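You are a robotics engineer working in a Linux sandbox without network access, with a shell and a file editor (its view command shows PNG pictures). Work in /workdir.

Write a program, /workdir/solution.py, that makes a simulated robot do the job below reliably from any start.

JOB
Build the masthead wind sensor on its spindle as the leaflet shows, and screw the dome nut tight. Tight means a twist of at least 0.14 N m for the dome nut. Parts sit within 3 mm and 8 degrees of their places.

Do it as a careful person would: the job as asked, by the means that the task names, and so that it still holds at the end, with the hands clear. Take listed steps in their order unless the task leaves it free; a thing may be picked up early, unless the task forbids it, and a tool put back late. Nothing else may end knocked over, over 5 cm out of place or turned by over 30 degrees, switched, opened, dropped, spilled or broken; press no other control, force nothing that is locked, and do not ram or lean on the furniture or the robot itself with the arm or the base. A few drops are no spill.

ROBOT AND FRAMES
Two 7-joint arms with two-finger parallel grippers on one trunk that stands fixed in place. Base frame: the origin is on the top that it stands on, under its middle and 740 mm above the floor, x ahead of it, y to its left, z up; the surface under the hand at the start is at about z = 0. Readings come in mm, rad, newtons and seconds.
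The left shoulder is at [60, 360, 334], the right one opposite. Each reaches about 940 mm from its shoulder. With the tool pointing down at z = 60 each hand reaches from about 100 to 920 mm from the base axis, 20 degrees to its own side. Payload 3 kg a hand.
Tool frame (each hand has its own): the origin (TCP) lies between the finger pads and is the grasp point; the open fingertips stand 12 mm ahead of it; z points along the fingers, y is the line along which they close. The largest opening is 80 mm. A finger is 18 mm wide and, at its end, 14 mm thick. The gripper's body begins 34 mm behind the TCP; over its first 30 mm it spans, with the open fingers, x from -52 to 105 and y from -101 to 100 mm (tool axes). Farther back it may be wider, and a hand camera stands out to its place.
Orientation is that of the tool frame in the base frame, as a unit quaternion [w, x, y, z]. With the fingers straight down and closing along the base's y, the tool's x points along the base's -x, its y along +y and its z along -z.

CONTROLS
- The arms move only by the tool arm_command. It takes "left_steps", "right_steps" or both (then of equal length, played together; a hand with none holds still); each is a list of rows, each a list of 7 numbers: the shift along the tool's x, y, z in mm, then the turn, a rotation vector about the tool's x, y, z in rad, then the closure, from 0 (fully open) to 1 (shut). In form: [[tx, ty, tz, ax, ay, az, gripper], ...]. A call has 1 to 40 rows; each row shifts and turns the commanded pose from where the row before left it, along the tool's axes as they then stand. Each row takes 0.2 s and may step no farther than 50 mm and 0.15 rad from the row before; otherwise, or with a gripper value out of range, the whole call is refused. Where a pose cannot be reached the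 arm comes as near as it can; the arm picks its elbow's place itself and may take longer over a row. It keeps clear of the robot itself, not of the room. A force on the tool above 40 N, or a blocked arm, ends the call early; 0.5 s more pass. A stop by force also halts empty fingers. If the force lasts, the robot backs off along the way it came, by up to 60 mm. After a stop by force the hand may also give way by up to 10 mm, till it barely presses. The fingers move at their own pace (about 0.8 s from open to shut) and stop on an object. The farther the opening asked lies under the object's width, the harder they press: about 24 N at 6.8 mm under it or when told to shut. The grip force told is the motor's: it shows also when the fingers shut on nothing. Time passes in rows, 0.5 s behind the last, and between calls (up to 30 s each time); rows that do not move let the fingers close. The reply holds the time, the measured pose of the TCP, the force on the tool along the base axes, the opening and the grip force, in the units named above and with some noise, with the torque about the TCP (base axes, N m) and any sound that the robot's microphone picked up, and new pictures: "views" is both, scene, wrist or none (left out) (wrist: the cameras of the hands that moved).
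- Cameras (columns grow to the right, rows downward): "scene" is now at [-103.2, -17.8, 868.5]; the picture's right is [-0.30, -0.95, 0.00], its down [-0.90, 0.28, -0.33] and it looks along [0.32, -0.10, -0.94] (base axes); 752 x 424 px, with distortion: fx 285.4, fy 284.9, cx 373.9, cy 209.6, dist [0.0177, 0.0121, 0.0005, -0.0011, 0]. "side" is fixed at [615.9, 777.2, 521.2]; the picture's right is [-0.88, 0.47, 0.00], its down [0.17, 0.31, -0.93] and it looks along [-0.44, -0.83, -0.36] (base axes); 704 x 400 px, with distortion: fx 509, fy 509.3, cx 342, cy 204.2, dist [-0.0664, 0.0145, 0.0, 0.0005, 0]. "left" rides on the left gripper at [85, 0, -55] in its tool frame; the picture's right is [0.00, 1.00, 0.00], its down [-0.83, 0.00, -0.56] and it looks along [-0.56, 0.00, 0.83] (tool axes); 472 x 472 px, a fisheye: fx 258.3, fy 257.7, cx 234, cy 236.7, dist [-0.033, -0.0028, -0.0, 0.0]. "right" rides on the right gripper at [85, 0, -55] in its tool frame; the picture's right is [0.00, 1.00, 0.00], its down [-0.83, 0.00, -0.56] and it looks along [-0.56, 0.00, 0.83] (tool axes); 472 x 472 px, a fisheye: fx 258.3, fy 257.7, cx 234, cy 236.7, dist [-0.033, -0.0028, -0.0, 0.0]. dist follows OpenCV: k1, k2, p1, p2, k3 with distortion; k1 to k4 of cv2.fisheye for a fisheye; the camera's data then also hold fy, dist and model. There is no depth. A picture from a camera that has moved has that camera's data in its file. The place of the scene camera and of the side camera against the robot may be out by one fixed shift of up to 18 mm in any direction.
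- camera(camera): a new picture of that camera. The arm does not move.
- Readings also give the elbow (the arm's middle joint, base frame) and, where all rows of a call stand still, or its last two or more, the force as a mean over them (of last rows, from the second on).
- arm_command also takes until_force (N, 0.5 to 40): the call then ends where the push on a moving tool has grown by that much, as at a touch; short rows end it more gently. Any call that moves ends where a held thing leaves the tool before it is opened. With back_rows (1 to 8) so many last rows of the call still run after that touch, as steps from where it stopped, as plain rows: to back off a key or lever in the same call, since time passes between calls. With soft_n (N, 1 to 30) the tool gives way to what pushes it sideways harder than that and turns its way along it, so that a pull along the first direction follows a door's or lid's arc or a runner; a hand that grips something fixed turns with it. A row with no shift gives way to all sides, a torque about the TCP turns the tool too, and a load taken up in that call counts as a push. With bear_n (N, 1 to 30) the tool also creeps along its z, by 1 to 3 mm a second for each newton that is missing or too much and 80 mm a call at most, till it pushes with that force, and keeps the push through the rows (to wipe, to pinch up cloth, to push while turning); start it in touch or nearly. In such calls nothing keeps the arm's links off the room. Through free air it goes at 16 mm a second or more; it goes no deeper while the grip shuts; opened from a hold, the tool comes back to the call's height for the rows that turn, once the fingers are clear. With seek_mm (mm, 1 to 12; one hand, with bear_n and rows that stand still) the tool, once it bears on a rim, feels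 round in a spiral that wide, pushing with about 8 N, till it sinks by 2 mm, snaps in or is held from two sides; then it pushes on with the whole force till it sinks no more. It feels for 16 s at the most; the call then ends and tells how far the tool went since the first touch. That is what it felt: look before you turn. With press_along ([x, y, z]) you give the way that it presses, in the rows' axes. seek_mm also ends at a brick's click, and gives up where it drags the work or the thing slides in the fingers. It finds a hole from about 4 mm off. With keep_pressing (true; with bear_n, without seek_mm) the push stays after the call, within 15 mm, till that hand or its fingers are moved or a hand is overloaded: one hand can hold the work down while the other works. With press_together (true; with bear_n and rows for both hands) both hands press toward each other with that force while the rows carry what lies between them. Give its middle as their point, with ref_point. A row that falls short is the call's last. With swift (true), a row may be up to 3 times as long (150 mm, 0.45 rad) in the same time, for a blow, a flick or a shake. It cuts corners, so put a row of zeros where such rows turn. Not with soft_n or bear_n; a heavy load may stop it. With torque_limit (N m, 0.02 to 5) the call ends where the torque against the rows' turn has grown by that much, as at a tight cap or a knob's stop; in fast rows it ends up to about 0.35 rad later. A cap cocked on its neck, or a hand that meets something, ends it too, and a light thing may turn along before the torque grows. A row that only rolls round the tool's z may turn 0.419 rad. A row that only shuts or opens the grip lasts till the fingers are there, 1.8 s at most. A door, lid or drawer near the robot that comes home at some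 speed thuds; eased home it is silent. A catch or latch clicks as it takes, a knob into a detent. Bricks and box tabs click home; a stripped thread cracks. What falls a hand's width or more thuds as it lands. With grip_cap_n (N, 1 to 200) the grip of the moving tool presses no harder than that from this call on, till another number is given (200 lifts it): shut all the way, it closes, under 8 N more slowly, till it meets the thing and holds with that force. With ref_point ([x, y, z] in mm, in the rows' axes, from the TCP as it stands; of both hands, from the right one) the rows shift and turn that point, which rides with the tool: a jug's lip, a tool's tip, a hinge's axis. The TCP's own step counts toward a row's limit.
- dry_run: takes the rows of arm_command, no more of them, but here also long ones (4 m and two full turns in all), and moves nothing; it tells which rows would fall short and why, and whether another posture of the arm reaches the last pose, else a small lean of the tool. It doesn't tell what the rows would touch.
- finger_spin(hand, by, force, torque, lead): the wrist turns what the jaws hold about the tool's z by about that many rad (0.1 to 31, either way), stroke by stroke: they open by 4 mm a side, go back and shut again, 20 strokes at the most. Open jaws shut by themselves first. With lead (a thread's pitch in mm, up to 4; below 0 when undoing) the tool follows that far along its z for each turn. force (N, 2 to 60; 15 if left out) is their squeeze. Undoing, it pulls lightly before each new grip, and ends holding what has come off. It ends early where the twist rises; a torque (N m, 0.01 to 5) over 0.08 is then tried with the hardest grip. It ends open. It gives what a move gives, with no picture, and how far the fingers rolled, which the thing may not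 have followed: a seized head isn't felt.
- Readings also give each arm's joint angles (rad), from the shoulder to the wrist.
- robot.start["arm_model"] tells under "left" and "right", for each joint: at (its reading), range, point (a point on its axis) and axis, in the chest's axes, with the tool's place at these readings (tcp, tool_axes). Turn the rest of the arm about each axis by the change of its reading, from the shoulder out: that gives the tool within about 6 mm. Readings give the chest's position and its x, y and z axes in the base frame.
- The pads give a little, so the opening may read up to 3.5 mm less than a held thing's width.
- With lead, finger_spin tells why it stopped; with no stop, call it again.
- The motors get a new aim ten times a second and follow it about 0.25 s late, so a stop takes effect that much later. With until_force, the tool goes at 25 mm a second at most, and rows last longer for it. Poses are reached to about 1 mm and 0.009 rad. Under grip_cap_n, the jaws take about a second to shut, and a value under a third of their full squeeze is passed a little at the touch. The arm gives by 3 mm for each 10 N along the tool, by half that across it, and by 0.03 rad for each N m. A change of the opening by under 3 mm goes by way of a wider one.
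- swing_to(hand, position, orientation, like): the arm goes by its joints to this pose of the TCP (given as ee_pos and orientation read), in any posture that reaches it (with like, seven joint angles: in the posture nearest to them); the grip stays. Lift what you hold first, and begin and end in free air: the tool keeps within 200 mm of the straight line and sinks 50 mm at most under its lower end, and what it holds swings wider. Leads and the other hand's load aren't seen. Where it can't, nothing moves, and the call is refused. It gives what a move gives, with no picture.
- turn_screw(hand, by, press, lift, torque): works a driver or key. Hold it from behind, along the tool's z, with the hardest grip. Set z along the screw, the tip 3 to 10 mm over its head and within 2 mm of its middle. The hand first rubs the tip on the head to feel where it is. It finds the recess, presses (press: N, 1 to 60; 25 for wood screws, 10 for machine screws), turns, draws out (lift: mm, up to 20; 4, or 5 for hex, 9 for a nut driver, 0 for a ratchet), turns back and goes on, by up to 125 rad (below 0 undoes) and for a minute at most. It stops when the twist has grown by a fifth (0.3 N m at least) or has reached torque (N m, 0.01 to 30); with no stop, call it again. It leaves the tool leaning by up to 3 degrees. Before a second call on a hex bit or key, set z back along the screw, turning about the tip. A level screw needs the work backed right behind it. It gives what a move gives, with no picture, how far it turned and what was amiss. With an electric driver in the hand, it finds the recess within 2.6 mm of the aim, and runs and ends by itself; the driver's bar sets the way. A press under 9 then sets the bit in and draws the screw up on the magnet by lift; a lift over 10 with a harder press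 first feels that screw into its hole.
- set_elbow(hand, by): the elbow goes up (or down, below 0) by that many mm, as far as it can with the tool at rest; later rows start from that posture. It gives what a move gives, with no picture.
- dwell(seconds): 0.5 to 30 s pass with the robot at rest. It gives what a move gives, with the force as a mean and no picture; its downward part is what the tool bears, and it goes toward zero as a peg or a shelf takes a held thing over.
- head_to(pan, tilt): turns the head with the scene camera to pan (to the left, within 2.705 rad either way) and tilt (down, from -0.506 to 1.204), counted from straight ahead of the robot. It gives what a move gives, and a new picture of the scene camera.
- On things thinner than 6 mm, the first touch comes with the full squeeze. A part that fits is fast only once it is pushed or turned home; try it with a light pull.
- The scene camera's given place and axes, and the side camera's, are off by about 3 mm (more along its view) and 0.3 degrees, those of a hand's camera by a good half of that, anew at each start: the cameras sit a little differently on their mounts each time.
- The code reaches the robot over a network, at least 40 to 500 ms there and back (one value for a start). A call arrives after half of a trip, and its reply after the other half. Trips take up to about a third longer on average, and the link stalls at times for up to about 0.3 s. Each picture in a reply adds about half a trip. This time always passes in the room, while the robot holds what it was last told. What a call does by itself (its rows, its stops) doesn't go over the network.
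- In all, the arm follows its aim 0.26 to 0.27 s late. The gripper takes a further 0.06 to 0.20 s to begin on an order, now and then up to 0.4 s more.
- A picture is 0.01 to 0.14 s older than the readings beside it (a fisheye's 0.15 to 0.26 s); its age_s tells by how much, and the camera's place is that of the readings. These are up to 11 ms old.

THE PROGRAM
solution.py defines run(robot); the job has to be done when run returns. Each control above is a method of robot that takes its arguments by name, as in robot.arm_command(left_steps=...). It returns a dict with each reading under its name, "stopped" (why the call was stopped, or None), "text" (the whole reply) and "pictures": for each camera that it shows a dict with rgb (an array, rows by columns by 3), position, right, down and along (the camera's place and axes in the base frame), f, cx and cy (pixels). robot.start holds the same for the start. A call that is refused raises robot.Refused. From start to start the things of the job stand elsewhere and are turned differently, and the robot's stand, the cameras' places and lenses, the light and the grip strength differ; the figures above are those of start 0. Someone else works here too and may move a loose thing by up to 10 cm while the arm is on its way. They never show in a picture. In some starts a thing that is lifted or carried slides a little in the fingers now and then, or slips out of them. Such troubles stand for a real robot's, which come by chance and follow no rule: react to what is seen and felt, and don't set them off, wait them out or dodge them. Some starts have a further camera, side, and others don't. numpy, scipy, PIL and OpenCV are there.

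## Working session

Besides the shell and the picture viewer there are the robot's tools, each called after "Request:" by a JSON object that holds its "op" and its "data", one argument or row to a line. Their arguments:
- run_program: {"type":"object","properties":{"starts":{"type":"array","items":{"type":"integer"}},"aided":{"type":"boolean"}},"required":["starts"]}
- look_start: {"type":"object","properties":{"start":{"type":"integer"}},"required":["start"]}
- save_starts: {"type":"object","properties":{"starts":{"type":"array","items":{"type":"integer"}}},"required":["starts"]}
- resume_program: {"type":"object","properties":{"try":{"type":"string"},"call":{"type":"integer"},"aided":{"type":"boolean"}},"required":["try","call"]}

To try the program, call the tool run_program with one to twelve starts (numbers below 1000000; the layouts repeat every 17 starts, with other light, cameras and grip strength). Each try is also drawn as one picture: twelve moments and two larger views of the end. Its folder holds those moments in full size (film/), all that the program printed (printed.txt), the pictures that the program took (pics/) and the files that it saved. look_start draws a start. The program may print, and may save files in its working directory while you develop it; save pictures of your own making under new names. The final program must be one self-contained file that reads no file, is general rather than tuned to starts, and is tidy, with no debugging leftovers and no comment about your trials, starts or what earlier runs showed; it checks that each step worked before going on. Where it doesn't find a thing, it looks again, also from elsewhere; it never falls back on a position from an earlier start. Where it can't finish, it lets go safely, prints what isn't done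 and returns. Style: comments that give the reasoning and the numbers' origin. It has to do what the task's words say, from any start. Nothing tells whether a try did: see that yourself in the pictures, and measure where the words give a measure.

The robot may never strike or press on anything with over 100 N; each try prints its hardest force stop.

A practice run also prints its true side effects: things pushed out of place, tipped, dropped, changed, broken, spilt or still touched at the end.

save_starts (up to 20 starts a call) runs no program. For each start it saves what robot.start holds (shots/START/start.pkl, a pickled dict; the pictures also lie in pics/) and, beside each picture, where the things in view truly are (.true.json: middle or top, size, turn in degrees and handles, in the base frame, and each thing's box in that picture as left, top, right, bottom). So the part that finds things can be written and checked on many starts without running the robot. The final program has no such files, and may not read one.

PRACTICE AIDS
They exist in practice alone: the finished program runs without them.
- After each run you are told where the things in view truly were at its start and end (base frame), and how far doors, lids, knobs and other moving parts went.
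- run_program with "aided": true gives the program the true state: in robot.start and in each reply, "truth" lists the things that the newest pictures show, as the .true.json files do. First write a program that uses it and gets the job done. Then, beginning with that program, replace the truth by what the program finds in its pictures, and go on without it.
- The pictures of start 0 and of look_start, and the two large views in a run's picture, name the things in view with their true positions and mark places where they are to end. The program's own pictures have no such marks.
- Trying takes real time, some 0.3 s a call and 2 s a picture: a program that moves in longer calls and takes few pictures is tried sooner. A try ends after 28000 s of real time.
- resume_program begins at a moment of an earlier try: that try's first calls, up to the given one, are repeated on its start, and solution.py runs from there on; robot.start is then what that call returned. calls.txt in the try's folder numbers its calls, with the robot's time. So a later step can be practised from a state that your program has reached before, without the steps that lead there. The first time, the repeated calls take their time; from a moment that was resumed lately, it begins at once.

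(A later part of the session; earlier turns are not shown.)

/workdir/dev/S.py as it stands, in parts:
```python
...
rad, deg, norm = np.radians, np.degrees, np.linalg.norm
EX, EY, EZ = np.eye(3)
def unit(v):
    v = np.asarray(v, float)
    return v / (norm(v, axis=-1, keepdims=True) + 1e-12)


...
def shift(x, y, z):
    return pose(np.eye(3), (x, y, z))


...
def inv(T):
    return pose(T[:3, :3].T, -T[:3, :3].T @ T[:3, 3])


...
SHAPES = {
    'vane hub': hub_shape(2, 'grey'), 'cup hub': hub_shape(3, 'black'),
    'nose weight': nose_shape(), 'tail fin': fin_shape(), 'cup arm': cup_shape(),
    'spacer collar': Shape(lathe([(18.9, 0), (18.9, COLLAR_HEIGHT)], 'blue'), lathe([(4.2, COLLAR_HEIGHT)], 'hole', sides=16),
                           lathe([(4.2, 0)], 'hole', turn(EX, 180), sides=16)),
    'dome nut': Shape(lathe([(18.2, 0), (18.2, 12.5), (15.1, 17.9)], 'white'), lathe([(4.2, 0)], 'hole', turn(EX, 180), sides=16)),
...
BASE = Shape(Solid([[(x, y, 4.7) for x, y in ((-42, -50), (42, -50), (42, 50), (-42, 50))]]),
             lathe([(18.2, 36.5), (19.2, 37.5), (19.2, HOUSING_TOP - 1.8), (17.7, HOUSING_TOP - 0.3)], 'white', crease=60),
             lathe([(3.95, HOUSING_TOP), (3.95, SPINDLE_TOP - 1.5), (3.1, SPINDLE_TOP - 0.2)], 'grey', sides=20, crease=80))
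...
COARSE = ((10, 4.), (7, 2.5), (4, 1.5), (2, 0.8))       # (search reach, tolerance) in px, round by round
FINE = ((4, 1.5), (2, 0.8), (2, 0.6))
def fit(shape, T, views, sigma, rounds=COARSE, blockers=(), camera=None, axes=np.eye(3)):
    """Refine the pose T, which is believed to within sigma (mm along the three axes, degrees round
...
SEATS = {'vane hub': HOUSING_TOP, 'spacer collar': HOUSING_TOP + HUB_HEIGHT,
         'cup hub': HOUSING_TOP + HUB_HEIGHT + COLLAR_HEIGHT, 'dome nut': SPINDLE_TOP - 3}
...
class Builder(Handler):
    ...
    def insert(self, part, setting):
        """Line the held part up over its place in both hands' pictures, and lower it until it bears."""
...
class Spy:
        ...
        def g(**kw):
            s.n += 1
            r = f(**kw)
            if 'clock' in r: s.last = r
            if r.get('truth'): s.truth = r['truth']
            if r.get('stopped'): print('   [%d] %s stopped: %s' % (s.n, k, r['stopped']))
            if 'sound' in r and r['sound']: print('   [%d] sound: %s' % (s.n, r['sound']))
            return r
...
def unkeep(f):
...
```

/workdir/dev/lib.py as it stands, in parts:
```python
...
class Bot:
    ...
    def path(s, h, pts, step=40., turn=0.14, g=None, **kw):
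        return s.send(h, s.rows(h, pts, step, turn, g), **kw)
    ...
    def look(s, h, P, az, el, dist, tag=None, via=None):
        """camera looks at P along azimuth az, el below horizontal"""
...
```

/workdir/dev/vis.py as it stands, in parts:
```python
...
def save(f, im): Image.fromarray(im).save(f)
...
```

View /workdir/runs/025_start37/film.png

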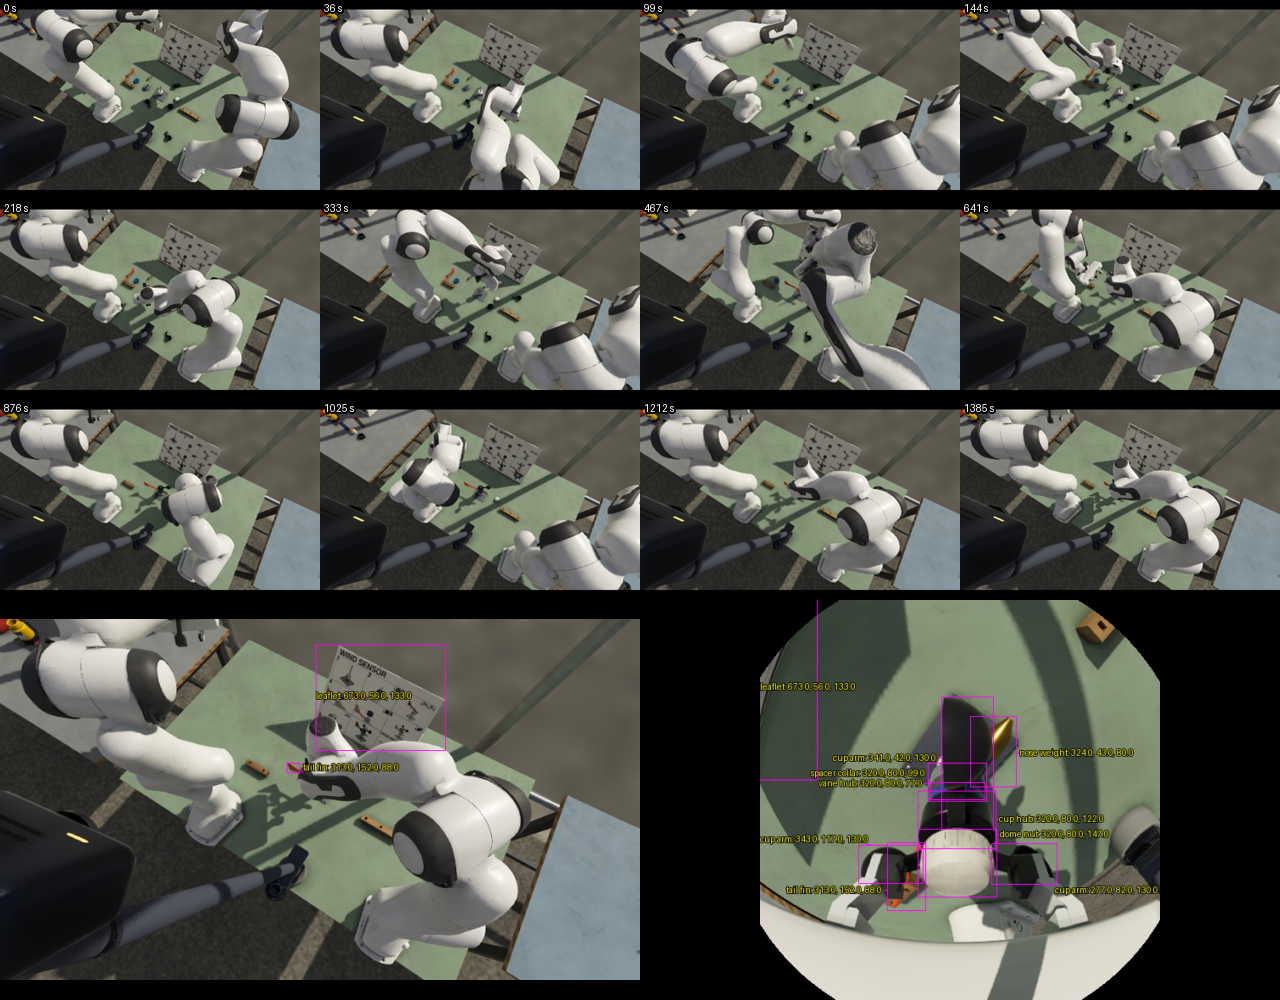

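```bash
cd /workdir && cat > dev/lg.sh <<'EOF'
#!/bin/bash
# short log: lg.sh run [pattern to drop]
grep -v "${2:-^rotor\|^held\|^hover\|^shut}" /workdir/runs/$1/log.txt | grep -v 'the force on the tool changed by as much\|^  File\|^    ' | sed 's/np.float64//g; s/array//g' | cut -c1-${3:-200}
EOF
chmod +x dev/lg.sh; dev/lg.sh 025_start40 '^rotor' 900 | head -60; echo ======; dev/lg.sh 025_start42; for s in 37 40 42; do ls runs/025_start$s/pics | grep -c png; stat -c '%y %n' runs/025_start$s/ck_*.pkl | sort | cut -c12-19,36- | tr '\n' ' '; echo; done
```

```text
search [('vane hub', ([ 364., -114.]), (True, (1.1799668945371016))), ('nose weight', ([362., -48.]), (True, (0.963467390105166))), ('tail fin', ([316., 371.]), (True, (1.1901945988399052))), ('spacer collar', ([197., 121.]), (True, (1.3138190976434))), ('cup hub', ([408., 133.]), (True, (1.213903513214507))), ('cup arm 1', ([ 364., -302.]), (True, (1.1028032298140293))), ('cup arm 2', ([325.,  -9.]), (True, (0.866870879021753))), ('cup arm 3', ([ 208., -614.]), (True, (0.6634729078452672))), ('dome nut', ([ 213., -144.]), (True, (1.1902942054224757)))] missing []
cal right 4 0.81 [319.92  80.09] [-0.95  0.54 -5.86] [-0.19  0.01  0.07]
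cal left 4 0.87 [320.03  79.81] [ 0.3   1.91 -0.58] [-0.13  0.08 -0.05]
== checkpoint survey at call 67 clock 127.5
hover cup arm 2 right d=[ 0.1   0.29 -0.24] r=[ 0.2 -0.1 -0.1] 0.72
shut right cup arm 2 37.1 38.2
held cup arm 2 1 d=[ 0.53  0.31 -0.66] r=[-0.5  0.6  0.5] 0.75
search [('vane hub', ([ 364., -113.]), (True, (1.3650010331966602))), ('nose weight', ([365., -46.]), (True, (1.0688501632803578))), ('tail fin', ([318., 372.]), (True, (1.360434721208776))), ('spacer collar', ([199., 121.]), (True, (1.4665211053865754))), ('cup hub', ([411., 134.]), (True, (1.3137886154866663))), ('cup arm 1', ([ 366., -303.]), (True, (1.099872055773577))), ('cup arm 2', ([ 504., -274.]), (False, (0.8645389867791528))), ('cup arm 3', ([ 532., -320.]), (True, (0.7040894154555484))), ('dome nut', ([ 214., -145.]), (True, (1.2629351116080443)))] missing []
== checkpoint prepared at call 155 clock 316.3
plan vane hub right 0.4 right 1.4
hover vane hub right d=[0.24 0.13 0.08] r=[ 0.6  0.4 -0.1] 0.73
shut right vane hub 41.8 43.0
held vane hub 1 d=[ 0.01  0.16 -0.44] r=[ 0.5 -0.7  0.3] 0.76
held vane hub 2 d=[ 0.43 -0.24 -0.03] r=[0.1 0.5 0.2] 0.74
held vane hub 2 d=[ 0.08  0.02 -0.01] r=[-0.   0.1 -0. ] 0.73
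down vane hub d=[ 0.73 -0.    1.09] r=[-0.   0.  -0.1] [-1.1  0.8  1.2]
placed vane hub d=[0.61 0.21 0.36] r=[-0.7  0.7  0.1] 0.71
== checkpoint vanehub at call 185 clock 401.9
plan nose weight left 0.9 left 0.7
hover nose weight left d=[0.6  0.82 0.04] r=[ 1.4  0.2 -1.4] 0.77
shut left nose weight 7.1 8.0
held nose weight 1 d=[-2.09  0.45 -0.09] r=[ 1.7 -0.6  0.6] 0.7
held nose weight 2 d=[ 1.9  -0.39 -1.99] r=[1.7 1.2 0.1] 0.59
held nose weight 2 d=[-0.9   1.37  0.79] r=[-1.1 -0.6  1.4] 0.81
down nose weight d=[0.18 0.21 0.27] r=[-0.1  0.2  0. ] [-0.3 -0.5  0.6]
placed nose weight d=[-0.34  0.45 -0.7 ] r=[ 3.8 -0.7  0.1] 0.71
== checkpoint noseweight at call 217 clock 460.6
plan tail fin left 2.1 left 1.0
hover tail fin left d=[0.53 0.31 0.6 ] r=[-0.2  0.9 -0. ] 0.9
shut left tail fin 7.0 8.0
held tail fin 1 d=[-2.33  0.88  3.22] r=[-0.7 -1.7 -0.1] 0.81
REFUSED left it found no way there; nothing moved [ 2.08 -0.39 -1.89  2.8   2.2  -0.45 -2.07] [ 1.47 -0.5  -1.11  2.79  1.89 -0.08 -1.15] [-0.64 -0.25 -0.01  2.3  -0.01  1.1   0.01]
REFUSED left it found no way there; nothing moved [ 1.11 -0.45 -0.8   2.75  2.12 -0.19 -1.42] [ 0.61 -0.57 -0.12  2.75  1.77  0.22 -0.44] [-0.64 -0.25 -0.01  2.3  -0.01  1.1   0.01]
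REFUSED left it found no way there; nothing moved [ 1.34 -0.76 -0.9   2.69  2.05 -0.56 -1.4 ] [ 0.77 -0.78 -0.19  2.71  1.69 -0.03 -0.4 ] [-0.64 -0.25 -0.01  2.3  -0.01  1.1   0.01]
Setback: no free way for the left arm.
REFUSED left it found no way there; nothing moved [ 1.34 -0.76 -0.9   2.69  2.05 -0.56 -1.4 ] [ 1.32 -0.12 -1.    2.66  1.57 -0.02 -2.13] [-0.64 -0.25 -0.01  2.3  -0.01  1.1   0.01]
REFUSED left it found no way there; nothing moved [ 1.08 -0.62 -0.74  2.48  2.62 -0.57 -1.98] [ 1.2  -0.06 -0.92  2.56  1.84 -0.03 -2.41] [-0.64 -0.25 -0.01  2.3  -0.01  1.1   0.01]
REFUSED left it found no way there; nothing moved [ 1.08 -0.62 -0.74  2.48  2.62 -0.57 -1.98] [ 1.6  -0.07 -1.4   2.58  1.61  0.12 -2.26] [-0.64 -0.25 -0.01  2.3  -0.01  1.1   0.01]
Setback: no free way for the left arm.
REFUSED left it found no way there; nothing moved [ 1.08 -0.62 -0.74  2.48  2.62 -0.57 -1.98] [ 1.64  0.2  -1.24  2.54  1.97 -0.16 -2.06] [-0.64 -0.25 -0.01  2.3  -0.01  1.1   0.01]
REFUSED left it found no way there; nothing moved [ 1.53 -0.24 -0.96  2.59  2.28 -0.33 -2.4 ] [ 1.42  0.67 -1.2   2.61  1.24  0.67 -2.94] [-0.64 -0.25 -0.01  2.3  -0.01  1.1   0.01]
Setback: no free way for the left arm.
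REFUSED left it found no way there; nothing moved [ 1.55 -0.43 -0.93  2.52  2.29 -0.57 -2.46] [ 1.63 -0.1  -1.27  2.62  1.4  -0.04 -2.46] [-0.64 -0.25 -0.01  2.3  -0.01  1.1   0.01]
REFUSED left it found no way there; nothing moved [ 1.37 -0.6  -1.04  2.88  1.87 -0.18 -2.45] [ 1.18  0.4  -0.99  2.65  0.93  0.42 -2.76] [-0.64 -0.25 -0.01  2.3  -0.01  1.1   0.01]
Setback: no free way for the left arm.
REFUSED left it found no way there; nothing moved [ 1.37 -0.6  -1.04  2.88  1.87 -0.18 -2.45] [ 0.92 -0.18 -0.69  2.77  1.07  0.05 -2.86] [-0.64 -0.25 -0.01  2.3  -0.01  1.1   0.01]
REFUSED left it found no way there; nothing moved [ 1.37 -0.6  -1.04  2.88  1.87 -0.18 -2.45] [ 1.06 -0.42 -0.86  2.76  0.81  0.26 -2.67] [-0.64 -0.25 -0.01  2.3  -0.01  1.1   0.01]
REFUSED left it found no way there; nothing moved [ 0.92 -0.37 -0.67  2.57  2.   -0.29 -3.41] [ 0.69 -0.07 -0.51  2.61  1.14 -0.01 -3.34] [-0.64 -0.25 -0.01  2.3  -0.01  1.1   0.01]
Setback: no free way for the left arm.
REFUSED left it found no way there; nothing moved [ 0.92 -0.37 -0.67  2.57  2.   -0.29 -3.41] [ 0.83 -0.31 -0.68  2.6   0.88  0.21 -3.15] [-0.64 -0.25 -0.01  2.3  -0.01  1.1   0.01]
REFUSED left it found no way there; nothing moved [ 1.05 -0.65 -0.7   2.6   2.01 -0.57 -3.48] [ 0.89 -0.59 -0.63  2.45  0.88  0.38 -3.16] [-0.64 -0.25 -0.01  2.3  -0.01  1.1   0.01]
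REFUSED left it found no way there; nothing moved [ 1.05 -0.65 -0.7   2.6   2.01 -0.57 -3.48] [ 0.81 -0.36 -0.48  2.68  1.03 -0.17 -3.32] [-0.64 -0.25 -0.01  2.3  -0.01  1.1   0.01]
Setback: no free way for the left arm.
REFUSED left it found no way there; nothing moved [ 1.05 -0.65 -0.7   2.6   2.01 -0.57 -3.48] [ 0.6  -0.62 -0.54  2.82  1.   -0.16 -3.07] [-0.64 -0.25 -0.01  2.3  -0.01  1.1   0.01]
REFUSED left it found no way there; nothing moved [ 1.05 -0.65 -0.7   2.6   2.01 -0.57 -3.48] [ 0.95 -0.46 -0.75  2.66  1.14 -0.39 -3.41] [-0.64 -0.25 -0.01  2.3  -0.01  1.1   0.01]
REFUSED left it found no way there; nothing moved [ 1.05 -0.65 -0.7   2.6   2.01 -0.57 -3.48] [ 0.78 -0.69 -0.6   2.89  0.95 -0.13 -3.5 ] [-0.64 -0.25 -0.01  2.3  -0.01  1.1   0.01]
Setback: no free way for the left arm.
REFUSED left it found no way there; nothing moved [ 1.05 -0.65 -0.7   2.6   2.01 -0.57 -3.48] [ 0.97 -0.82 -0.89  2.85  1.14 -0.16 -3.02] [-0.64 -0.25 -0.01  2.3  -0.01  1.1   0.01]
REFUSED left it found no way there; nothing moved [ 1.05 -0.65 -0.7   2.6   2.01 -0.57 -3.48] [ 0.6  -0.51 -0.7   2.73  1.15 -0.   -3.45] [-0.64 -0.25 -0.01  2.3  -0.01  1.1   0.01]
REFUSED left it found no way there; nothing moved [ 1.05 -0.65 -0.7   2.6   2.01 -0.57 -3.48] [ 0.91 -0.54 -0.61  2.74  1.07  0.11 -3.02] [-0.64 -0.25 -0.01  2.3  -0.01  1.1   0.01]
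======
search [('vane hub', ([372., 101.]), (True, (1.2362263400937903))), ('nose weight', ([500., 133.]), (True, (1.1823165773445943))), ('tail fin', ([318., 220.]), (True, (1.225143453161495))), ('spacer c
cal right 4 0.87 [320.05 -69.9 ] [-1.86 -0.2  -5.14] [-0.08  0.19 -0.05]
cal left 4 0.83 [320.04 -69.89] [ 0.19 -0.73 -2.69] [-0.09  0.37 -0.14]
== checkpoint survey at call 69 clock 137.9
== checkpoint prepared at call 104 clock 223.0
plan vane hub left 0.3 left 1.2
down vane hub d=[-0.17 -0.14  0.64] r=[-0.2 -0.1 -0. ] [-3.3  3.3 -0.6]
placed vane hub d=[ 0.46 -0.52  0.14] r=[-0.6 -1.3  0.3] 0.71
== checkpoint vanehub at call 132 clock 277.5
plan nose weight left 0.3 left 1.3
   [150] arm_command stopped: stopped in row 8 (left hand): the force on the tool passed its limit at 40 N (the readings are from after the stop); the commanded pose is now the measured one
Setback: the left hand was held up on its way.
plan nose weight left 1.3 left 1.1
down nose weight d=[-0.72 -0.21 -0.28] r=[-0.1 -0.   0.1] [0.  0.2 1.2]
placed nose weight d=[-0.79 -1.13 -0.49] r=[ 4.5 -4.3 -1.6] 0.78
== checkpoint noseweight at call 197 clock 421.0
plan tail fin right 2.1 right 0.3
down tail fin d=[-0.62 -0.25  1.64] r=[-0.2 -0.2 -0.1] [ 0.7 -0.7  0.2]
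placed tail fin d=[ 0.52 -0.18 -0.41] r=[-3.2  0.2 -1.4] 0.86
== checkpoint tailfin at call 230 clock 493.2
plan spacer collar right 0.2 right 0.9
down spacer collar d=[-0.11  0.3   0.07] r=[-0.   0.1  0. ] [ 0.3 -0.2 -0.4]
placed spacer collar d=[0.02 0.52 0.27] r=[ 0.1  1.  -0.1] 0.87
== checkpoint spacercollar at call 262 clock 545.8
plan cup hub right 0.5 right 0.9
down cup hub d=[0.04 0.29 0.75] r=[ 0.1 -0.2  0.2] [-0.7  0.5  1. ]
placed cup hub d=[0.41 0.43 0.52] r=[ 1.1 -1.1  1.2] 0.67
== checkpoint cuphub at call 294 clock 600.6
plan cup arm 1 left 0.7 right 0.0
down cup arm 1 d=[ 0.47 -0.21  0.53] r=[ 0.  -0.1 -0.1] [-0.8 -0.1  1.1]
placed cup arm 1 d=[-0.49  0.07 -0.81] r=[-3.2  0.3 -1.6] 0.79
== checkpoint cuparm1 at call 351 clock 694.7
plan cup arm 2 right 0.3 left 0.8
down cup arm 2 d=[-0.11 -0.57 13.39] r=[0.2 0.  0. ] [0.3 0.4 0.2]
down cup arm 2 d=[-0.35  1.02 12.81] r=[-0.3  0.1  0.1] [-0.5 -0.1  1.3]
down cup arm 2 d=[ 0.74  0.16 12.96] r=[ 0.1 -0.3 -0.4] [0.2 0.1 1.7]
down cup arm 2 d=[ 0.66 -1.23 13.2 ] r=[-0.   0.2  0.2] [-0.2 -0.6  1.2]
Setback: the cup arm 2 does not go into its place.
plan cup arm 2 left 0.5 right 0.6
down cup arm 2 d=[ 0.57 -0.22 12.09] r=[ 0.1 -0.  -0.1] [-0.4 -0.5  0.3]
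down cup arm 2 d=[-0.45  0.37 11.97] r=[-0.1  0.   0.1] [-0.1 -0.1  0.7]
down cup arm 2 d=[ 0.24 -0.52 12.29] r=[ 0.2  0.1 -0.1] [ 0.4 -0.4  1. ]
down cup arm 2 d=[-0.47 -0.32 12.2 ] r=[-0.2  0.  -0.1] [ 0.5 -0.3  0.5]
Setback: the cup arm 2 does not go into its place.
plan cup arm 2 left 0.5 right 0.6
down cup arm 2 d=[-0.19  0.46 11.85] r=[-0.  -0.2 -0.1] [0.1 0.1 0.9]
down cup arm 2 d=[ 0.83 -0.55 12.35] r=[-0.   0.1  0. ] [ 0.2 -0.4  1.4]
down cup arm 2 d=[-0.45  0.28 12.29] r=[-0.  -0.1 -0.2] [-0.2 -0.1  0.6]
down cup arm 2 d=[-0.26  0.49 12.13] r=[0.2 0.2 0. ] [-0.5  0.3  0.7]
Setback: the cup arm 2 does not go into its place.
plan cup arm 2 left 0.5 right 0.7
down cup arm 2 d=[0.08 0.14 9.34] r=[-0.   0.2 -0.2] [-0.6 -0.2  0.8]
down cup arm 2 d=[-0.51  0.78 12.4 ] r=[ 0.2 -0.1  0.3] [-0.6  0.3  2.7]
down cup arm 2 d=[ 0.43 -1.45 14.05] r=[ 0.  -0.1 -0.1] [-0.1 -0.1  0.3]
down cup arm 2 d=[-0.39  0.21 15.13] r=[-0.1 -0.2 -0.1] [-0.9 -0.5  1.4]
Setback: the cup arm 2 does not go into its place.
plan cup arm 2 left 0.5 right 0.7
down cup arm 2 d=[ 0.49 -0.27 16.58] r=[ 0.2 -0.1 -0.1] [-0.5 -0.1  1.9]
down cup arm 2 d=[-0.18 -0.03 14.94] r=[-0.1  0.   0. ] [-0.1 -0.4  1.3]
down cup arm 2 d=[-0.56 -0.5  14.81] r=[0.1 0.1 0.4] [0.5 0.5 0.8]
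down cup arm 2 d=[ 0.67 -0.54 15.25] r=[-0.  -0.  -0.2] [-0.3 -1.1  1.6]
Setback: the cup arm 2 does not go into its place.
plan cup arm 2 left 0.7 right 0.7
down cup arm 2 d=[ 0.15 -1.13 13.04] r=[-0.1  0.1 -0. ] [-0.6 -0.3  1.4]
down cup arm 2 d=[-0.26  1.11 -0.09] r=[ 0.  -0.1 -0. ] [ 0.6 -0.9  0.5]
placed cup arm 2 d=[-0.67  1.41  0.77] r=[ 1.4 -4.1 -0.3] 0.81
== checkpoint cuparm2 at call 926 clock 1546.7
plan cup arm 3 left 0.7 right 0.3
down cup arm 3 d=[ 0.18 -0.62 -0.22] r=[-0.  -0.   0.2] [0.7 0.3 0.8]
placed cup arm 3 d=[ 0.75 -0.24  0.49] r=[ 3.8  3.  -2.6] 0.75
== checkpoint cuparm3 at call 982 clock 1663.2
plan dome nut right 1.2 right 0.1
down dome nut d=[ 0.44 -0.13 -0.63] r=[-0.3  0.1  0. ] [0.2 1.  0.1]
== checkpoint nut_on at call 1008 clock 1723.7
[1011] spin right t 1757.0 [320.1 -69.7 160.7] F [-1.  -0.6 -0.7] Tq [0.01, -0.04, -0.03] open 53.9 0.0 
6.301 [{'centre': [320.0, -70.0, 153.0], 'yaw': 130.0, 'tilt': 0}] [{'centre': [320.0, -70.0, 122.0], 'yaw': -169.0, 'tilt': 0}] [{'centre': [320.0, -70.0, 77.0], 'yaw': 91.0, 'tilt': 0}]
[1013] spin right t 1787.2 [319.7 -69.7 159.3] F [ 0.1  0.3 -0.3] Tq [0.02, 0.0, 0.01] open 53.9 0.1 
6.301 [{'centre': [320.0, -70.0, 152.0], 'yaw': 128.0, 'tilt': 0}] [{'centre': [320.0, -70.0, 122.0], 'yaw': -169.0, 'tilt': 0}] [{'centre': [320.0, -70.0, 77.0], 'yaw': 91.0, 'tilt': 0}]
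[1015] spin right t 1817.7 [319.9 -69.8 157.6] F [ 0.7  0.1 -0.3] Tq [0.02, -0.01, -0.03] open 53.9 0.0 
6.301 [{'centre': [320.0, -70.0, 151.0], 'yaw': 126.0, 'tilt': 0}] [{'centre': [320.0, -70.0, 122.0], 'yaw': -169.0, 'tilt': 0}] [{'centre': [320.0, -70.0, 77.0], 'yaw': 91.0, 'tilt': 0}]
[1017] spin right t 1847.9 [321.2 -69.6 156.1] F [-0.3 -0.1 -0.9] Tq [0.0, -0.01, -0.03] open 53.9 0.1 
6.301 [{'centre': [320.0, -70.0, 150.0], 'yaw': 124.0, 'tilt': 0}] [{'centre': [320.0, -70.0, 122.0], 'yaw': -169.0, 'tilt': 0}] [{'centre': [320.0, -70.0, 77.0], 'yaw': 91.0, 'tilt': 0}]
[1019] spin right t 1878.6 [320.2 -69.9 153.8] F [ 0.3  0.5 -0.7] Tq [0.0, 0.02, -0.01] open 53.4 0.0 
6.301 [{'centre': [320.0, -70.0, 148.0], 'yaw': 122.0, 'tilt': 0}] [{'centre': [320.0, -70.0, 122.0], 'yaw': -169.0, 'tilt': 0}] [{'centre': [320.0, -70.0, 77.0], 'yaw': 91.0, 'tilt': 0}]
   [1021] finger_spin stopped: the twist at the wrist rose to the torque asked for
[1021] spin right t 1917.0 [320.4 -69.8 153.8] F [-0.3  0.2  0.1] Tq [0.01, -0.03, 0.0] open 53.3 0.0 the twist at the wrist rose to the torque asked for
5.585 [{'centre': [320.0, -70.0, 147.0], 'yaw': 134.0, 'tilt': 0}] [{'centre': [320.0, -70.0, 122.0], 'yaw': -169.0, 'tilt': 0}] [{'centre': [320.0, -70.0, 77.0], 'yaw': 91.0, 'tilt': 0}]
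== checkpoint domenut at call 1022 clock 1917.9
== checkpoint end at call 1022 clock 1917.9
208
21:32:58 runs/025_start37/ck_survey.pkl 21:35:10 runs/025_start37/ck_prepared.pkl 21:37:22 runs/025_start37/ck_vanehub.pkl 21:39:27 runs/025_start37/ck_noseweight.pkl 21:40:53 runs/025_start37/ck_tailfin.pkl 21:42:06 runs/025_start37/ck_spacercollar.pkl 21:43:16 runs/025_start37/ck_cuphub.pkl 21:49:34 runs/025_start37/ck_cuparm1.pkl 21:53:35 runs/025_start37/ck_cuparm2.pkl 22:00:10 runs/025_start37/ck_cuparm3.pkl 22:01:07 runs/025_start37/ck_nut_on.pkl 22:04:12 runs/025_start37/ck_domenut.pkl 22:04:13 runs/025_start37/ck_end.pkl 
58
21:33:00 runs/025_start40/ck_survey.pkl 21:36:33 runs/025_start40/ck_prepared.pkl 21:39:22 runs/025_start40/ck_vanehub.pkl 21:40:51 runs/025_start40/ck_noseweight.pkl 21:42:24 runs/025_start40/ck_end.pkl 
276
21:33:01 runs/025_start42/ck_survey.pkl 21:34:20 runs/025_start42/ck_prepared.pkl 21:35:38 runs/025_start42/ck_vanehub.pkl 21:39:25 runs/025_start42/ck_noseweight.pkl 21:41:13 runs/025_start42/ck_tailfin.pkl 21:42:32 runs/025_start42/ck_spacercollar.pkl 21:43:55 runs/025_start42/ck_cuphub.pkl 21:46:27 runs/025_start42/ck_cuparm1.pkl 22:07:54 runs/025_start42/ck_cuparm2.pkl 22:10:33 runs/025_start42/ck_cuparm3.pkl 22:11:53 runs/025_start42/ck_nut_on.pkl 22:14:41 runs/025_start42/ck_domenut.pkl 22:14:41 runs/025_start42/ck_end.pkl 
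```

```bash
cd /workdir && python3 -c "
from PIL import Image
for f in ('runs/025_start42/cuparm2.png','runs/025_start37/cuparm3.png'):
    im=Image.open(f); print(im.size)
im=Image.open('runs/025_start42/cuparm2.png').crop((0,0,1600,1280)); im.save('v/a.png')
"; sed -n '140,152p' runs/025_start42/calls.txt | cut -c1-250; grep -n -B8 -A3 "40 N" runs/025_start42/log.txt | cut -c1-200
```

```text
(1600, 10240)
(1600, 3200)
140 295.1 s arm_command
141 296.7 s arm_command
142 297.9 s dwell
143 298.1 s camera
144 302.4 s swing_to
145 306.3 s swing_to
146 307.4 s swing_to
147 308.7 s dwell
148 308.9 s camera
149 309.2 s camera
150 313.8 s arm_command
151 317.1 s arm_command
152 318.8 s swing_to
18-placed vane hub d=[ 0.46 -0.52  0.14] r=[-0.6 -1.3  0.3] 0.71
19-== checkpoint vanehub at call 132 clock 277.5
20-plan nose weight left 0.3 left 1.3
21-hover nose weight left d=[-0.13 -0.75  0.34] r=[-0.4  1.6  0.1] 0.69
22-shut left nose weight 7.3 8.0
23-held nose weight 1 d=[ -4.31  -0.47 -11.49] r=[-0.6 38.4 -0.4] 0.63
24-held nose weight 2 d=[-0.46  0.04  0.44] r=[ 0.2 -0.3 -0.1] 0.75
25-rotor vane hub d=[-0.36  0.58 -0.41] r=[ 0.7  1.3 -0.1] 90.2 0.63
26:   [150] arm_command stopped: stopped in row 8 (left hand): the force on the tool passed its limit at 40 N (the readings are from after the stop); the commanded pose is now the measured one
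27-Setback: the left hand was held up on its way.
28-   [156] arm_command stopped: stopped in row 9 (left hand): the force on the tool changed by as much as was asked; the commanded pose now lies on the row's line, as far along as the tool got
29-plan nose weight left 1.3 left 1.1
```

View /workdir/v/a.png

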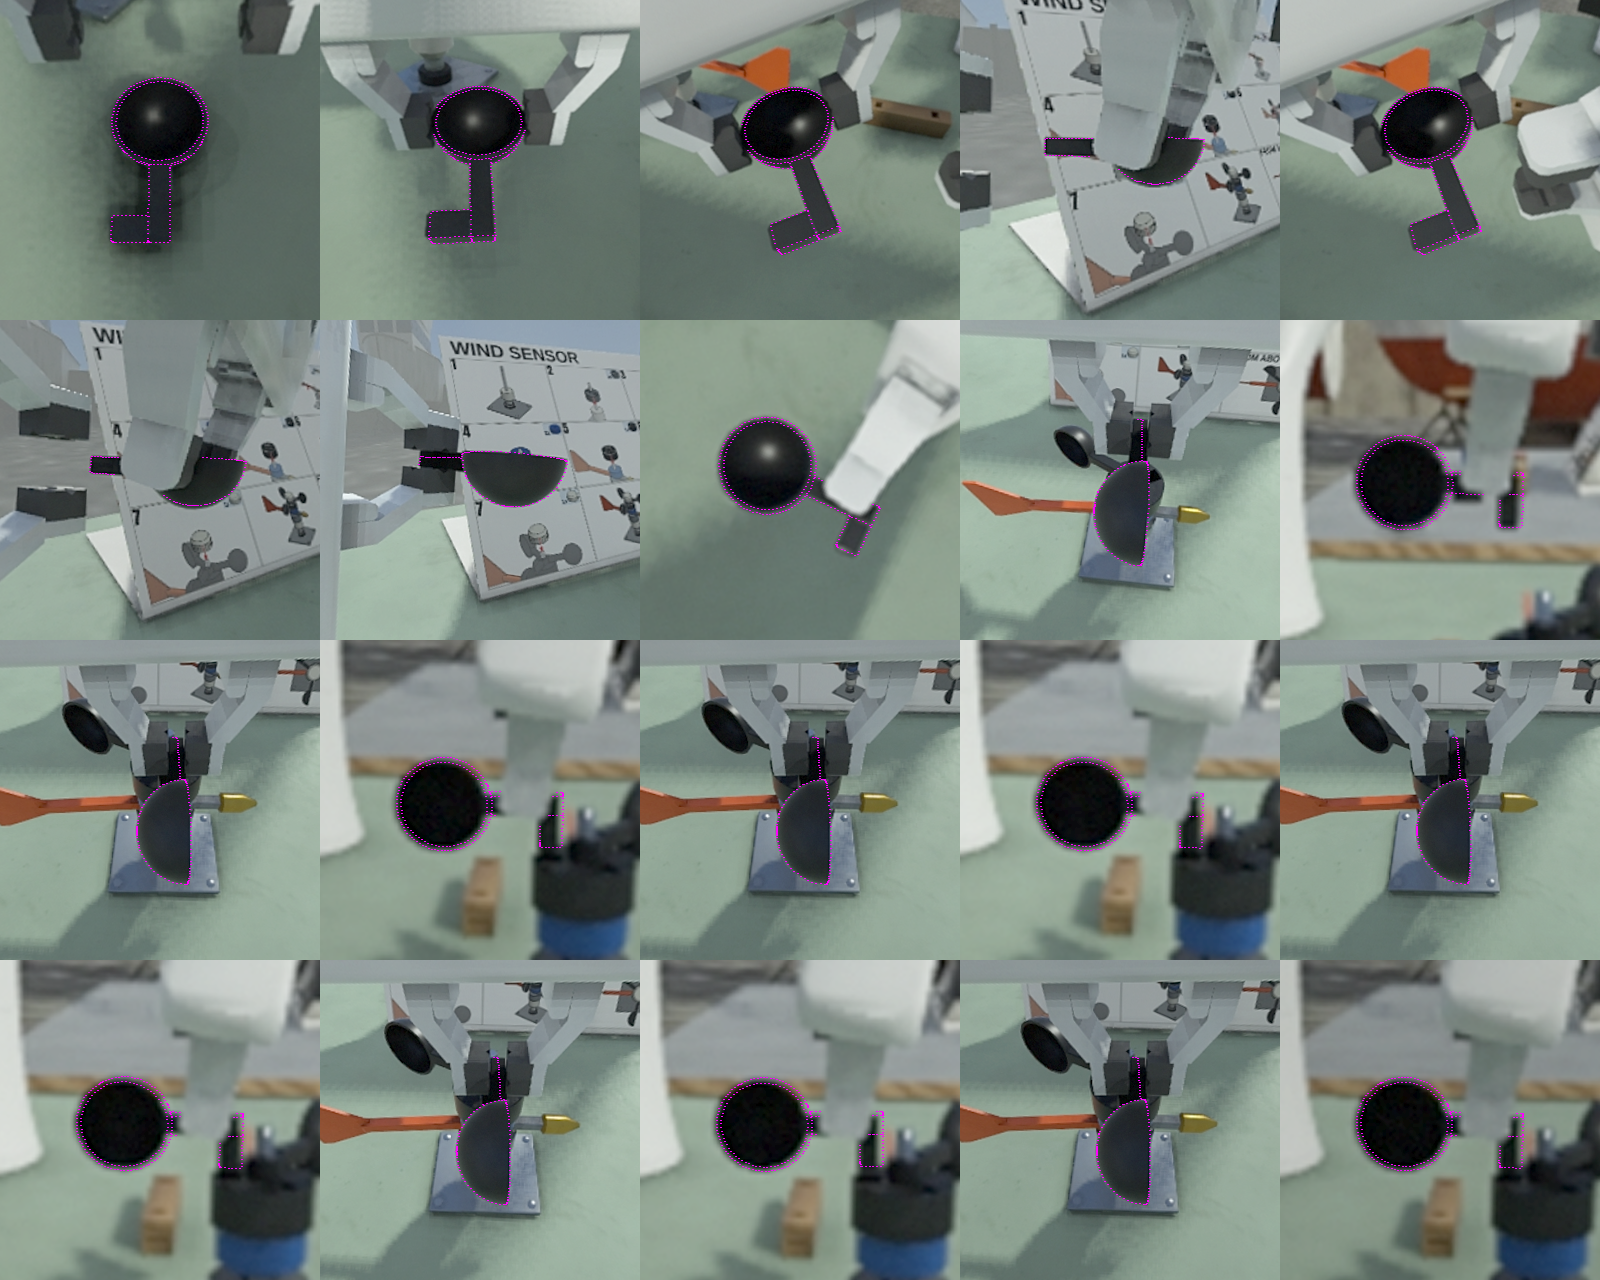

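```bash
cd /workdir && cat > dev/t8.py <<'EOF'
import sys; sys.path.insert(0, '/workdir/dev')
from S import *
import glob
run, lo, hi = sys.argv[1], int(sys.argv[2]), int(sys.argv[3])
for f in sorted(glob.glob(f'/workdir/runs/{run}/v*_held.pkl')):
    n = int(os.path.basename(f)[1:5])
    if not lo <= n <= hi: continue
    d = unkeep(f); vs = d['vs']; shape, T = d['items'][0]
    if len(vs) < 2: continue
    tool = min((g[0] for g in vs[0].grippers), key=lambda G: norm(G[:3, 3] - T[:3, 3]))
    H = inv(tool) @ T
    s = f'{n} held {H[:3,3].round(1)} y-axis {H[:3,1].round(3)} |'
    blockers = [(SHAPES[k.rstrip(" 123")], P) for k, P in d['parts'].items() if P is not None] + [(shape, T)]
    for v in vs:
        dist = norm(v.T[:3, 3] - T[:3, 3]); C = v.T[:3, :3]; look = unit(T[:3, 3] - v.T[:3, 3]); r = unit(np.cross(look, EZ)); ax = np.stack([r, np.cross(look, r), look], 1)
        F, sc = fit(shape, T, [v], (3, 3, 0.05, 0.05, 0.05, 0.05), COARSE[2:] + FINE, blockers[:-1], axes=ax)
        s += f' d{dist:.0f} el{deg(np.arcsin(-look[2])):.0f} part {((F - T)[:3, 3] @ ax)[:2].round(1)} {sc:.2f}'
        B, sb = fit(BASE, d['base'], [v], (3, 3, 0.05, 0.05, 0.05, 0.05), COARSE[2:] + FINE, blockers, axes=ax)
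        s += f' base {((B - d["base"])[:3, 3] @ ax)[:2].round(1)} {sb:.2f}'
        P = d['parts']['spacer collar']
        if P is not None and P[2, 3] > 50:
            P = shift(*d['base'][:2, 3], SEATS['spacer collar'])
            B, sb = fit(SHAPES['spacer collar'], P, [v], (3, 3, 0.05, 0.05, 0.05, 0.05), COARSE[2:] + FINE, [b for b in blockers if b[0] is not SHAPES['spacer collar']], axes=ax)
            s += f' col {((B - P)[:3, 3] @ ax)[:2].round(1)} {sb:.2f}'
        s += ' |'
    print(s)
EOF
export OMP_NUM_THREADS=1; python3 dev/t8.py 025_start42 320 530; echo; python3 dev/t8.py 025_start37 540 615
```

```text
323 held [ 8.1 -0.5 38.8] y-axis [ 0.01  1.   -0.01] | d146 el6 part [ 0.1 -0. ] 0.76 base [1.5 0.9] 0.89 col [ 1.9 -0.4] 0.97 | d126 el13 part [0.1 0.3] 0.71 base [ 0.1 -0.2] 0.88 col [-0.1 -1.1] 0.94 |
330 held [ 8.9 -0.  13.4] y-axis [-0.01  1.    0.02] | d107 el12 part [0. 0.] 0.76 base [-0.1  0.2] 0.90 col [-0.4 -0.7] 0.95 | d274 el38 part [0.1 0.1] 0.68 base [0.6 0.6] 0.88 col [ 0.6 -0.5] 0.94 |
340 held [ 8.9  0.  13.4] y-axis [-0.01  1.    0.02] | d107 el41 part [-0. -0.] 0.72 base [-0.2  0.2] 0.85 col [-0.1  0.3] 0.77 | d196 el18 part [-0.1  0.1] 0.69 base [-0.6 -0.6] 0.94 col [-0.3 -0.7] 0.95 |
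344 held [ 8.8 -0.  12.8] y-axis [-0.01  1.    0.02] | d107 el42 part [-0.  0.] 0.70 base [-0.2 -0.3] 0.87 col [-0.4 -0.3] 0.90 | d211 el29 part [ 0. -0.] 0.70 base [-0.4 -0.6] 0.92 col [ 0.  -0.5] 0.92 |
372 held [39.9  3.4 17.1] y-axis [ 0.25 -0.01 -0.97] | d90 el67 part [0. 0.] 0.68 base [-1.3 -1.2] 0.80 col [0. 0.] 0.00 | d155 el13 part [0.1 0.1] 0.67 base [2.4 1. ] 0.93 col [0. 0.] 0.00 |
376 held [-11.7  -0.2  37.7] y-axis [ 0. -1.  0.] | d90 el67 part [0. 0.] 0.69 base [-1.  -0.9] 0.82 col [0. 0.] 0.00 | d137 el12 part [ 0.2 -0. ] 0.62 base [3.8 1.9] 0.94 col [0. 0.] 0.00 |
383 held [-10.7   3.   12.9] y-axis [-0.04 -1.    0.06] | d120 el13 part [-0.  0.] 0.76 base [5.3 5. ] 0.91 col [0. 0.] 0.00 | d254 el78 part [-0.2  0.1] 0.64 base [-0.5  0.6] 0.79 col [0. 0.] 0.00 |
395 held [-10.8   3.3  13.3] y-axis [-0.05 -1.    0.04] | d120 el46 part [-0. -0.] 0.73 base [ 0.8 -0.3] 0.84 col [0. 0.] 0.00 | d340 el8 part [-1.6 -0. ] 0.73 base [-0.2  0.5] 0.86 col [-0.  -1.1] 0.91 |
399 held [-10.6   3.6  12.9] y-axis [-0.06 -1.    0.04] | d120 el45 part [ 0. -0.] 0.70 base [ 0.4 -0. ] 0.83 col [0. 0.] 0.00 | d345 el15 part [-1.3  0.4] 0.74 base [-0.3  0.4] 0.86 col [-0.  -1.1] 0.91 |
405 held [-10.6   3.7  13. ] y-axis [-0.06 -1.    0.03] | d120 el45 part [-0. -0.] 0.71 base [ 0.4 -0.1] 0.80 col [0. 0.] 0.00 | d345 el15 part [-0.4 -0. ] 0.71 base [-0.3  0.5] 0.86 col [ 0.1 -1.1] 0.92 |
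409 held [-10.6   3.8  13.2] y-axis [-0.07 -1.    0.02] | d120 el45 part [-0. -0.] 0.70 base [ 0.4 -0.1] 0.81 col [0. 0.] 0.00 | d345 el15 part [-0.3 -0.1] 0.71 base [-0.3  0.5] 0.86 col [ 0.  -1.1] 0.92 |
415 held [-10.8   4.   12.8] y-axis [-0.07 -1.    0.03] | d120 el45 part [-0. -0.] 0.72 base [ 0.5 -0.2] 0.80 col [0. 0.] 0.00 | d345 el15 part [-1.7  0.4] 0.73 base [-0.2  0.4] 0.86 col [ 0.2 -1.2] 0.93 |
419 held [-10.9   3.9  13.2] y-axis [-0.07 -1.    0.03] | d120 el46 part [-0. -0.] 0.70 base [-0.2 -0.1] 0.84 col [0. 0.] 0.00 | d345 el15 part [-1.4  0.7] 0.73 base [0.1 0.7] 0.85 col [ 0.4 -0.9] 0.92 |
425 held [-10.6   4.   13.2] y-axis [-0.07 -1.    0.02] | d120 el45 part [ 0. -0.] 0.71 base [ 0.  -0.5] 0.80 col [0. 0.] 0.00 | d345 el15 part [-1.2  0.5] 0.72 base [-0.3  0.4] 0.86 col [ 0.1 -1.1] 0.92 |
429 held [-10.7   3.9  13.1] y-axis [-0.07 -1.    0.02] | d120 el45 part [ 0. -0.] 0.71 base [ 0.5 -0.1] 0.82 col [0. 0.] 0.00 | d344 el15 part [-0.4  0.5] 0.72 base [-0.3  0.5] 0.85 col [ 0.1 -1. ] 0.92 |
435 held [-10.7   3.7  13.1] y-axis [-0.06 -1.    0.03] | d120 el45 part [-0. -0.] 0.71 base [ 0.  -0.2] 0.80 col [0. 0.] 0.00 | d344 el15 part [-0.4  0.3] 0.71 base [-0.2  0.4] 0.86 col [ 0.2 -1. ] 0.92 |
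471 held [-39.1  -4.   15.5] y-axis [-0.26  0.04 -0.96] | d145 el31 part [0. 0.] 0.78 base [-2.1  0.9] 0.87 col [-1.7  0.7] 0.87 | d158 el87 part [0.1 0.3] 0.61 base [1.1 0.8] 0.89 col [0.7 0.7] 0.91 |
475 held [-10.3   0.9  37.5] y-axis [-0. -1.  0.] | d146 el31 part [ 0. -0.] 0.77 base [-2.1  0.9] 0.87 col [-1.9  0.5] 0.92 | d138 el84 part [-0.8  0.3] 0.52 base [-0.8  0.9] 0.88 col [-0.8  0.4] 0.91 |
482 held [-11.4   1.2  12.8] y-axis [ 0.   -1.    0.06] | d123 el76 part [-0.  -0.1] 0.67 base [-1.1  0.5] 0.88 col [-1.1  0.2] 0.89 | d275 el22 part [-0.2  0. ] 0.67 base [-2.9 -0.8] 0.85 col [-1.  -0.7] 0.80 |
491 held [-10.8   1.3  12.4] y-axis [-0.01 -1.    0.04] | d122 el46 part [-0.   0.1] 0.67 base [ 0.4 -0.5] 0.79 col [0. 0.] 0.00 | d254 el20 part [-0.6 -0.3] 0.76 base [-0.2 -1.4] 0.89 col [-0.2 -0.8] 0.93 |
495 held [-11.8   3.3  12.9] y-axis [-0.05 -1.    0.06] | d123 el44 part [-0.  0.] 0.73 base [ 0.4 -0.3] 0.72 col [0. 0.] 0.00 | d272 el28 part [-0.7 -1.5] 0.62 base [-0.2 -1.5] 0.89 col [-0.2 -1. ] 0.95 |
499 held [-12.    3.9  13.1] y-axis [-0.06 -1.    0.06] | d124 el45 part [-0.  0.] 0.72 base [ 0.1 -0.9] 0.79 col [0. 0.] 0.00 | d273 el28 part [-0.4  0. ] 0.60 base [-0.2 -1.6] 0.89 col [-0.2 -1.1] 0.95 |
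505 held [-11.9   3.9  12.9] y-axis [-0.06 -1.    0.05] | d123 el46 part [0. 0.] 0.72 base [-0.1 -0.9] 0.73 col [0. 0.] 0.00 | d273 el28 part [-1.2 -0.1] 0.56 base [-0.3 -1.3] 0.88 col [-0.2 -0.8] 0.95 |
509 held [-11.7   3.5  12.9] y-axis [-0.05 -1.    0.05] | d123 el46 part [-0.  0.] 0.72 base [ 0.4 -0.8] 0.74 col [0. 0.] 0.00 | d273 el28 part [-0.7  0.2] 0.53 base [-0.3 -1.3] 0.88 col [-0.2 -0.8] 0.94 |
515 held [-12.    3.3  13.1] y-axis [-0.05 -1.    0.04] | d123 el46 part [-0. -0.] 0.71 base [-0.  -0.7] 0.74 col [0. 0.] 0.00 | d273 el28 part [0.2 0.2] 0.54 base [-0.2 -1.2] 0.89 col [-0.2 -0.8] 0.96 |
519 held [-11.9   3.8  13. ] y-axis [-0.06 -1.    0.03] | d123 el46 part [-0. -0.] 0.72 base [ 0.1 -0.7] 0.73 col [0. 0.] 0.00 | d272 el28 part [ 0.4 -0.6] 0.57 base [-0.3 -1.3] 0.88 col [-0.2 -0.8] 0.96 |
525 held [-12.    3.4  13. ] y-axis [-0.05 -1.    0.04] | d123 el46 part [-0.  0.] 0.70 base [ 0.  -0.8] 0.79 col [0. 0.] 0.00 | d274 el28 part [-0.5 -0.2] 0.63 base [-0.3 -1.3] 0.88 col [-0.2 -0.8] 0.96 |
529 held [-11.8   3.2  12.9] y-axis [-0.05 -1.    0.04] | d123 el46 part [-0.  0.] 0.73 base [ 0.2 -0.6] 0.75 col [0. 0.] 0.00 | d273 el28 part [-0.3 -0.6] 0.56 base [-0.3 -1.6] 0.88 col [-0.3 -1. ] 0.95 |

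544 held [40.1  3.9 16.5] y-axis [ 0.24  0.03 -0.97] | d88 el40 part [ 0. -0.] 0.69 base [-0.5  0.2] 0.89 col [-1.4 -0.3] 0.86 | d151 el26 part [-0.3  0.2] 0.80 base [ 0.4 -0.4] 0.84 col [ 0.1 -1.5] 0.78 |
548 held [-9.7  0.5 38.5] y-axis [-0. -1. -0.] | d89 el40 part [ 0. -0.] 0.69 base [-0.5  0.2] 0.91 col [-1.4 -0.4] 0.89 | d133 el29 part [-0.5  0.3] 0.68 base [0.7 0.4] 0.83 col [ 0.7 -0.7] 0.79 |
555 held [-11.5   0.6  13.1] y-axis [-0.01 -1.   -0.01] | d117 el32 part [ 0. -0.] 0.70 base [-0.1  0.1] 0.83 col [-0.2 -0.8] 0.81 | d251 el60 part [0.  0.1] 0.66 base [0.1 0.8] 0.81 col [-0.6  0.8] 0.92 |
564 held [-11.2   0.2  13.1] y-axis [ 0.01 -1.    0.05] | d117 el47 part [-0.  0.] 0.65 base [-1.2 -0.7] 0.76 col [0. 0.] 0.00 | d256 el19 part [-0.4 -0.3] 0.68 base [-0.3 -0.6] 0.88 col [-0.4 -1.1] 0.91 |
568 held [-11.6   3.3  13.2] y-axis [-0.06 -1.    0.04] | d118 el44 part [ 0. -0.] 0.69 base [-0.8 -0.6] 0.71 col [0. 0.] 0.00 | d272 el28 part [ 1.  -2.9] 0.56 base [-0.4 -0.6] 0.85 col [-0.4 -1.2] 0.92 |
572 held [-11.5   3.1  13.1] y-axis [-0.05 -1.    0.03] | d118 el46 part [-0.  0.] 0.70 base [-0.8 -0.3] 0.72 col [0. 0.] 0.00 | d274 el28 part [-0.2 -1.4] 0.48 base [-0.3 -0.6] 0.88 col [-0.4 -1.1] 0.92 |
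578 held [-11.1   2.   12.8] y-axis [-0.03 -1.    0.02] | d117 el45 part [-0.  0.] 0.66 base [-0.7 -0.4] 0.73 col [0. 0.] 0.00 | d275 el28 part [-0.4 -0.3] 0.58 base [-0.3 -0.5] 0.85 col [-0.3 -1. ] 0.93 |
582 held [-11.1   2.5  12.9] y-axis [-0.04 -1.    0.03] | d117 el45 part [-0.  0.] 0.67 base [-0.9 -0.4] 0.75 col [0. 0.] 0.00 | d275 el28 part [-1.1 -0.3] 0.51 base [-0.3 -0.5] 0.87 col [-0.3 -1. ] 0.93 |
588 held [-11.    2.3  12.8] y-axis [-0.04 -1.    0.03] | d117 el45 part [-0.  0.] 0.66 base [-0.6 -0. ] 0.75 col [0. 0.] 0.00 | d275 el28 part [-1.1 -0.1] 0.58 base [-0.3 -0.6] 0.86 col [-0.4 -1.1] 0.91 |
592 held [-11.6   2.9  13.1] y-axis [-0.05 -1.    0.04] | d118 el45 part [-0.  0.] 0.69 base [-1.1 -0.3] 0.73 col [0. 0.] 0.00 | d273 el28 part [-1.4 -1.2] 0.52 base [-0.4 -0.6] 0.86 col [-0.3 -1.2] 0.92 |
598 held [-11.2   1.8  12.9] y-axis [-0.03 -1.    0.04] | d117 el45 part [-0.  0.] 0.65 base [-0.7 -0.5] 0.74 col [0. 0.] 0.00 | d275 el28 part [-0.7 -0.5] 0.58 base [-0.2 -0.6] 0.86 col [-0.2 -1.1] 0.93 |
602 held [-11.5   3.   12.9] y-axis [-0.05 -1.    0.03] | d117 el45 part [-0.  0.] 0.68 base [-0.6 -0.3] 0.72 col [0. 0.] 0.00 | d274 el28 part [ 1.9 -2.4] 0.58 base [-0.2 -0.6] 0.87 col [-0.3 -1.1] 0.92 |
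608 held [-10.6   1.4  12.5] y-axis [-0.02 -1.    0.01] | d116 el46 part [0. 0.] 0.61 base [-1.  -0.3] 0.76 col [0. 0.] 0.00 | d275 el27 part [-0.7  0.2] 0.57 base [-0.3 -0.6] 0.86 col [-0.4 -1.1] 0.90 |
```

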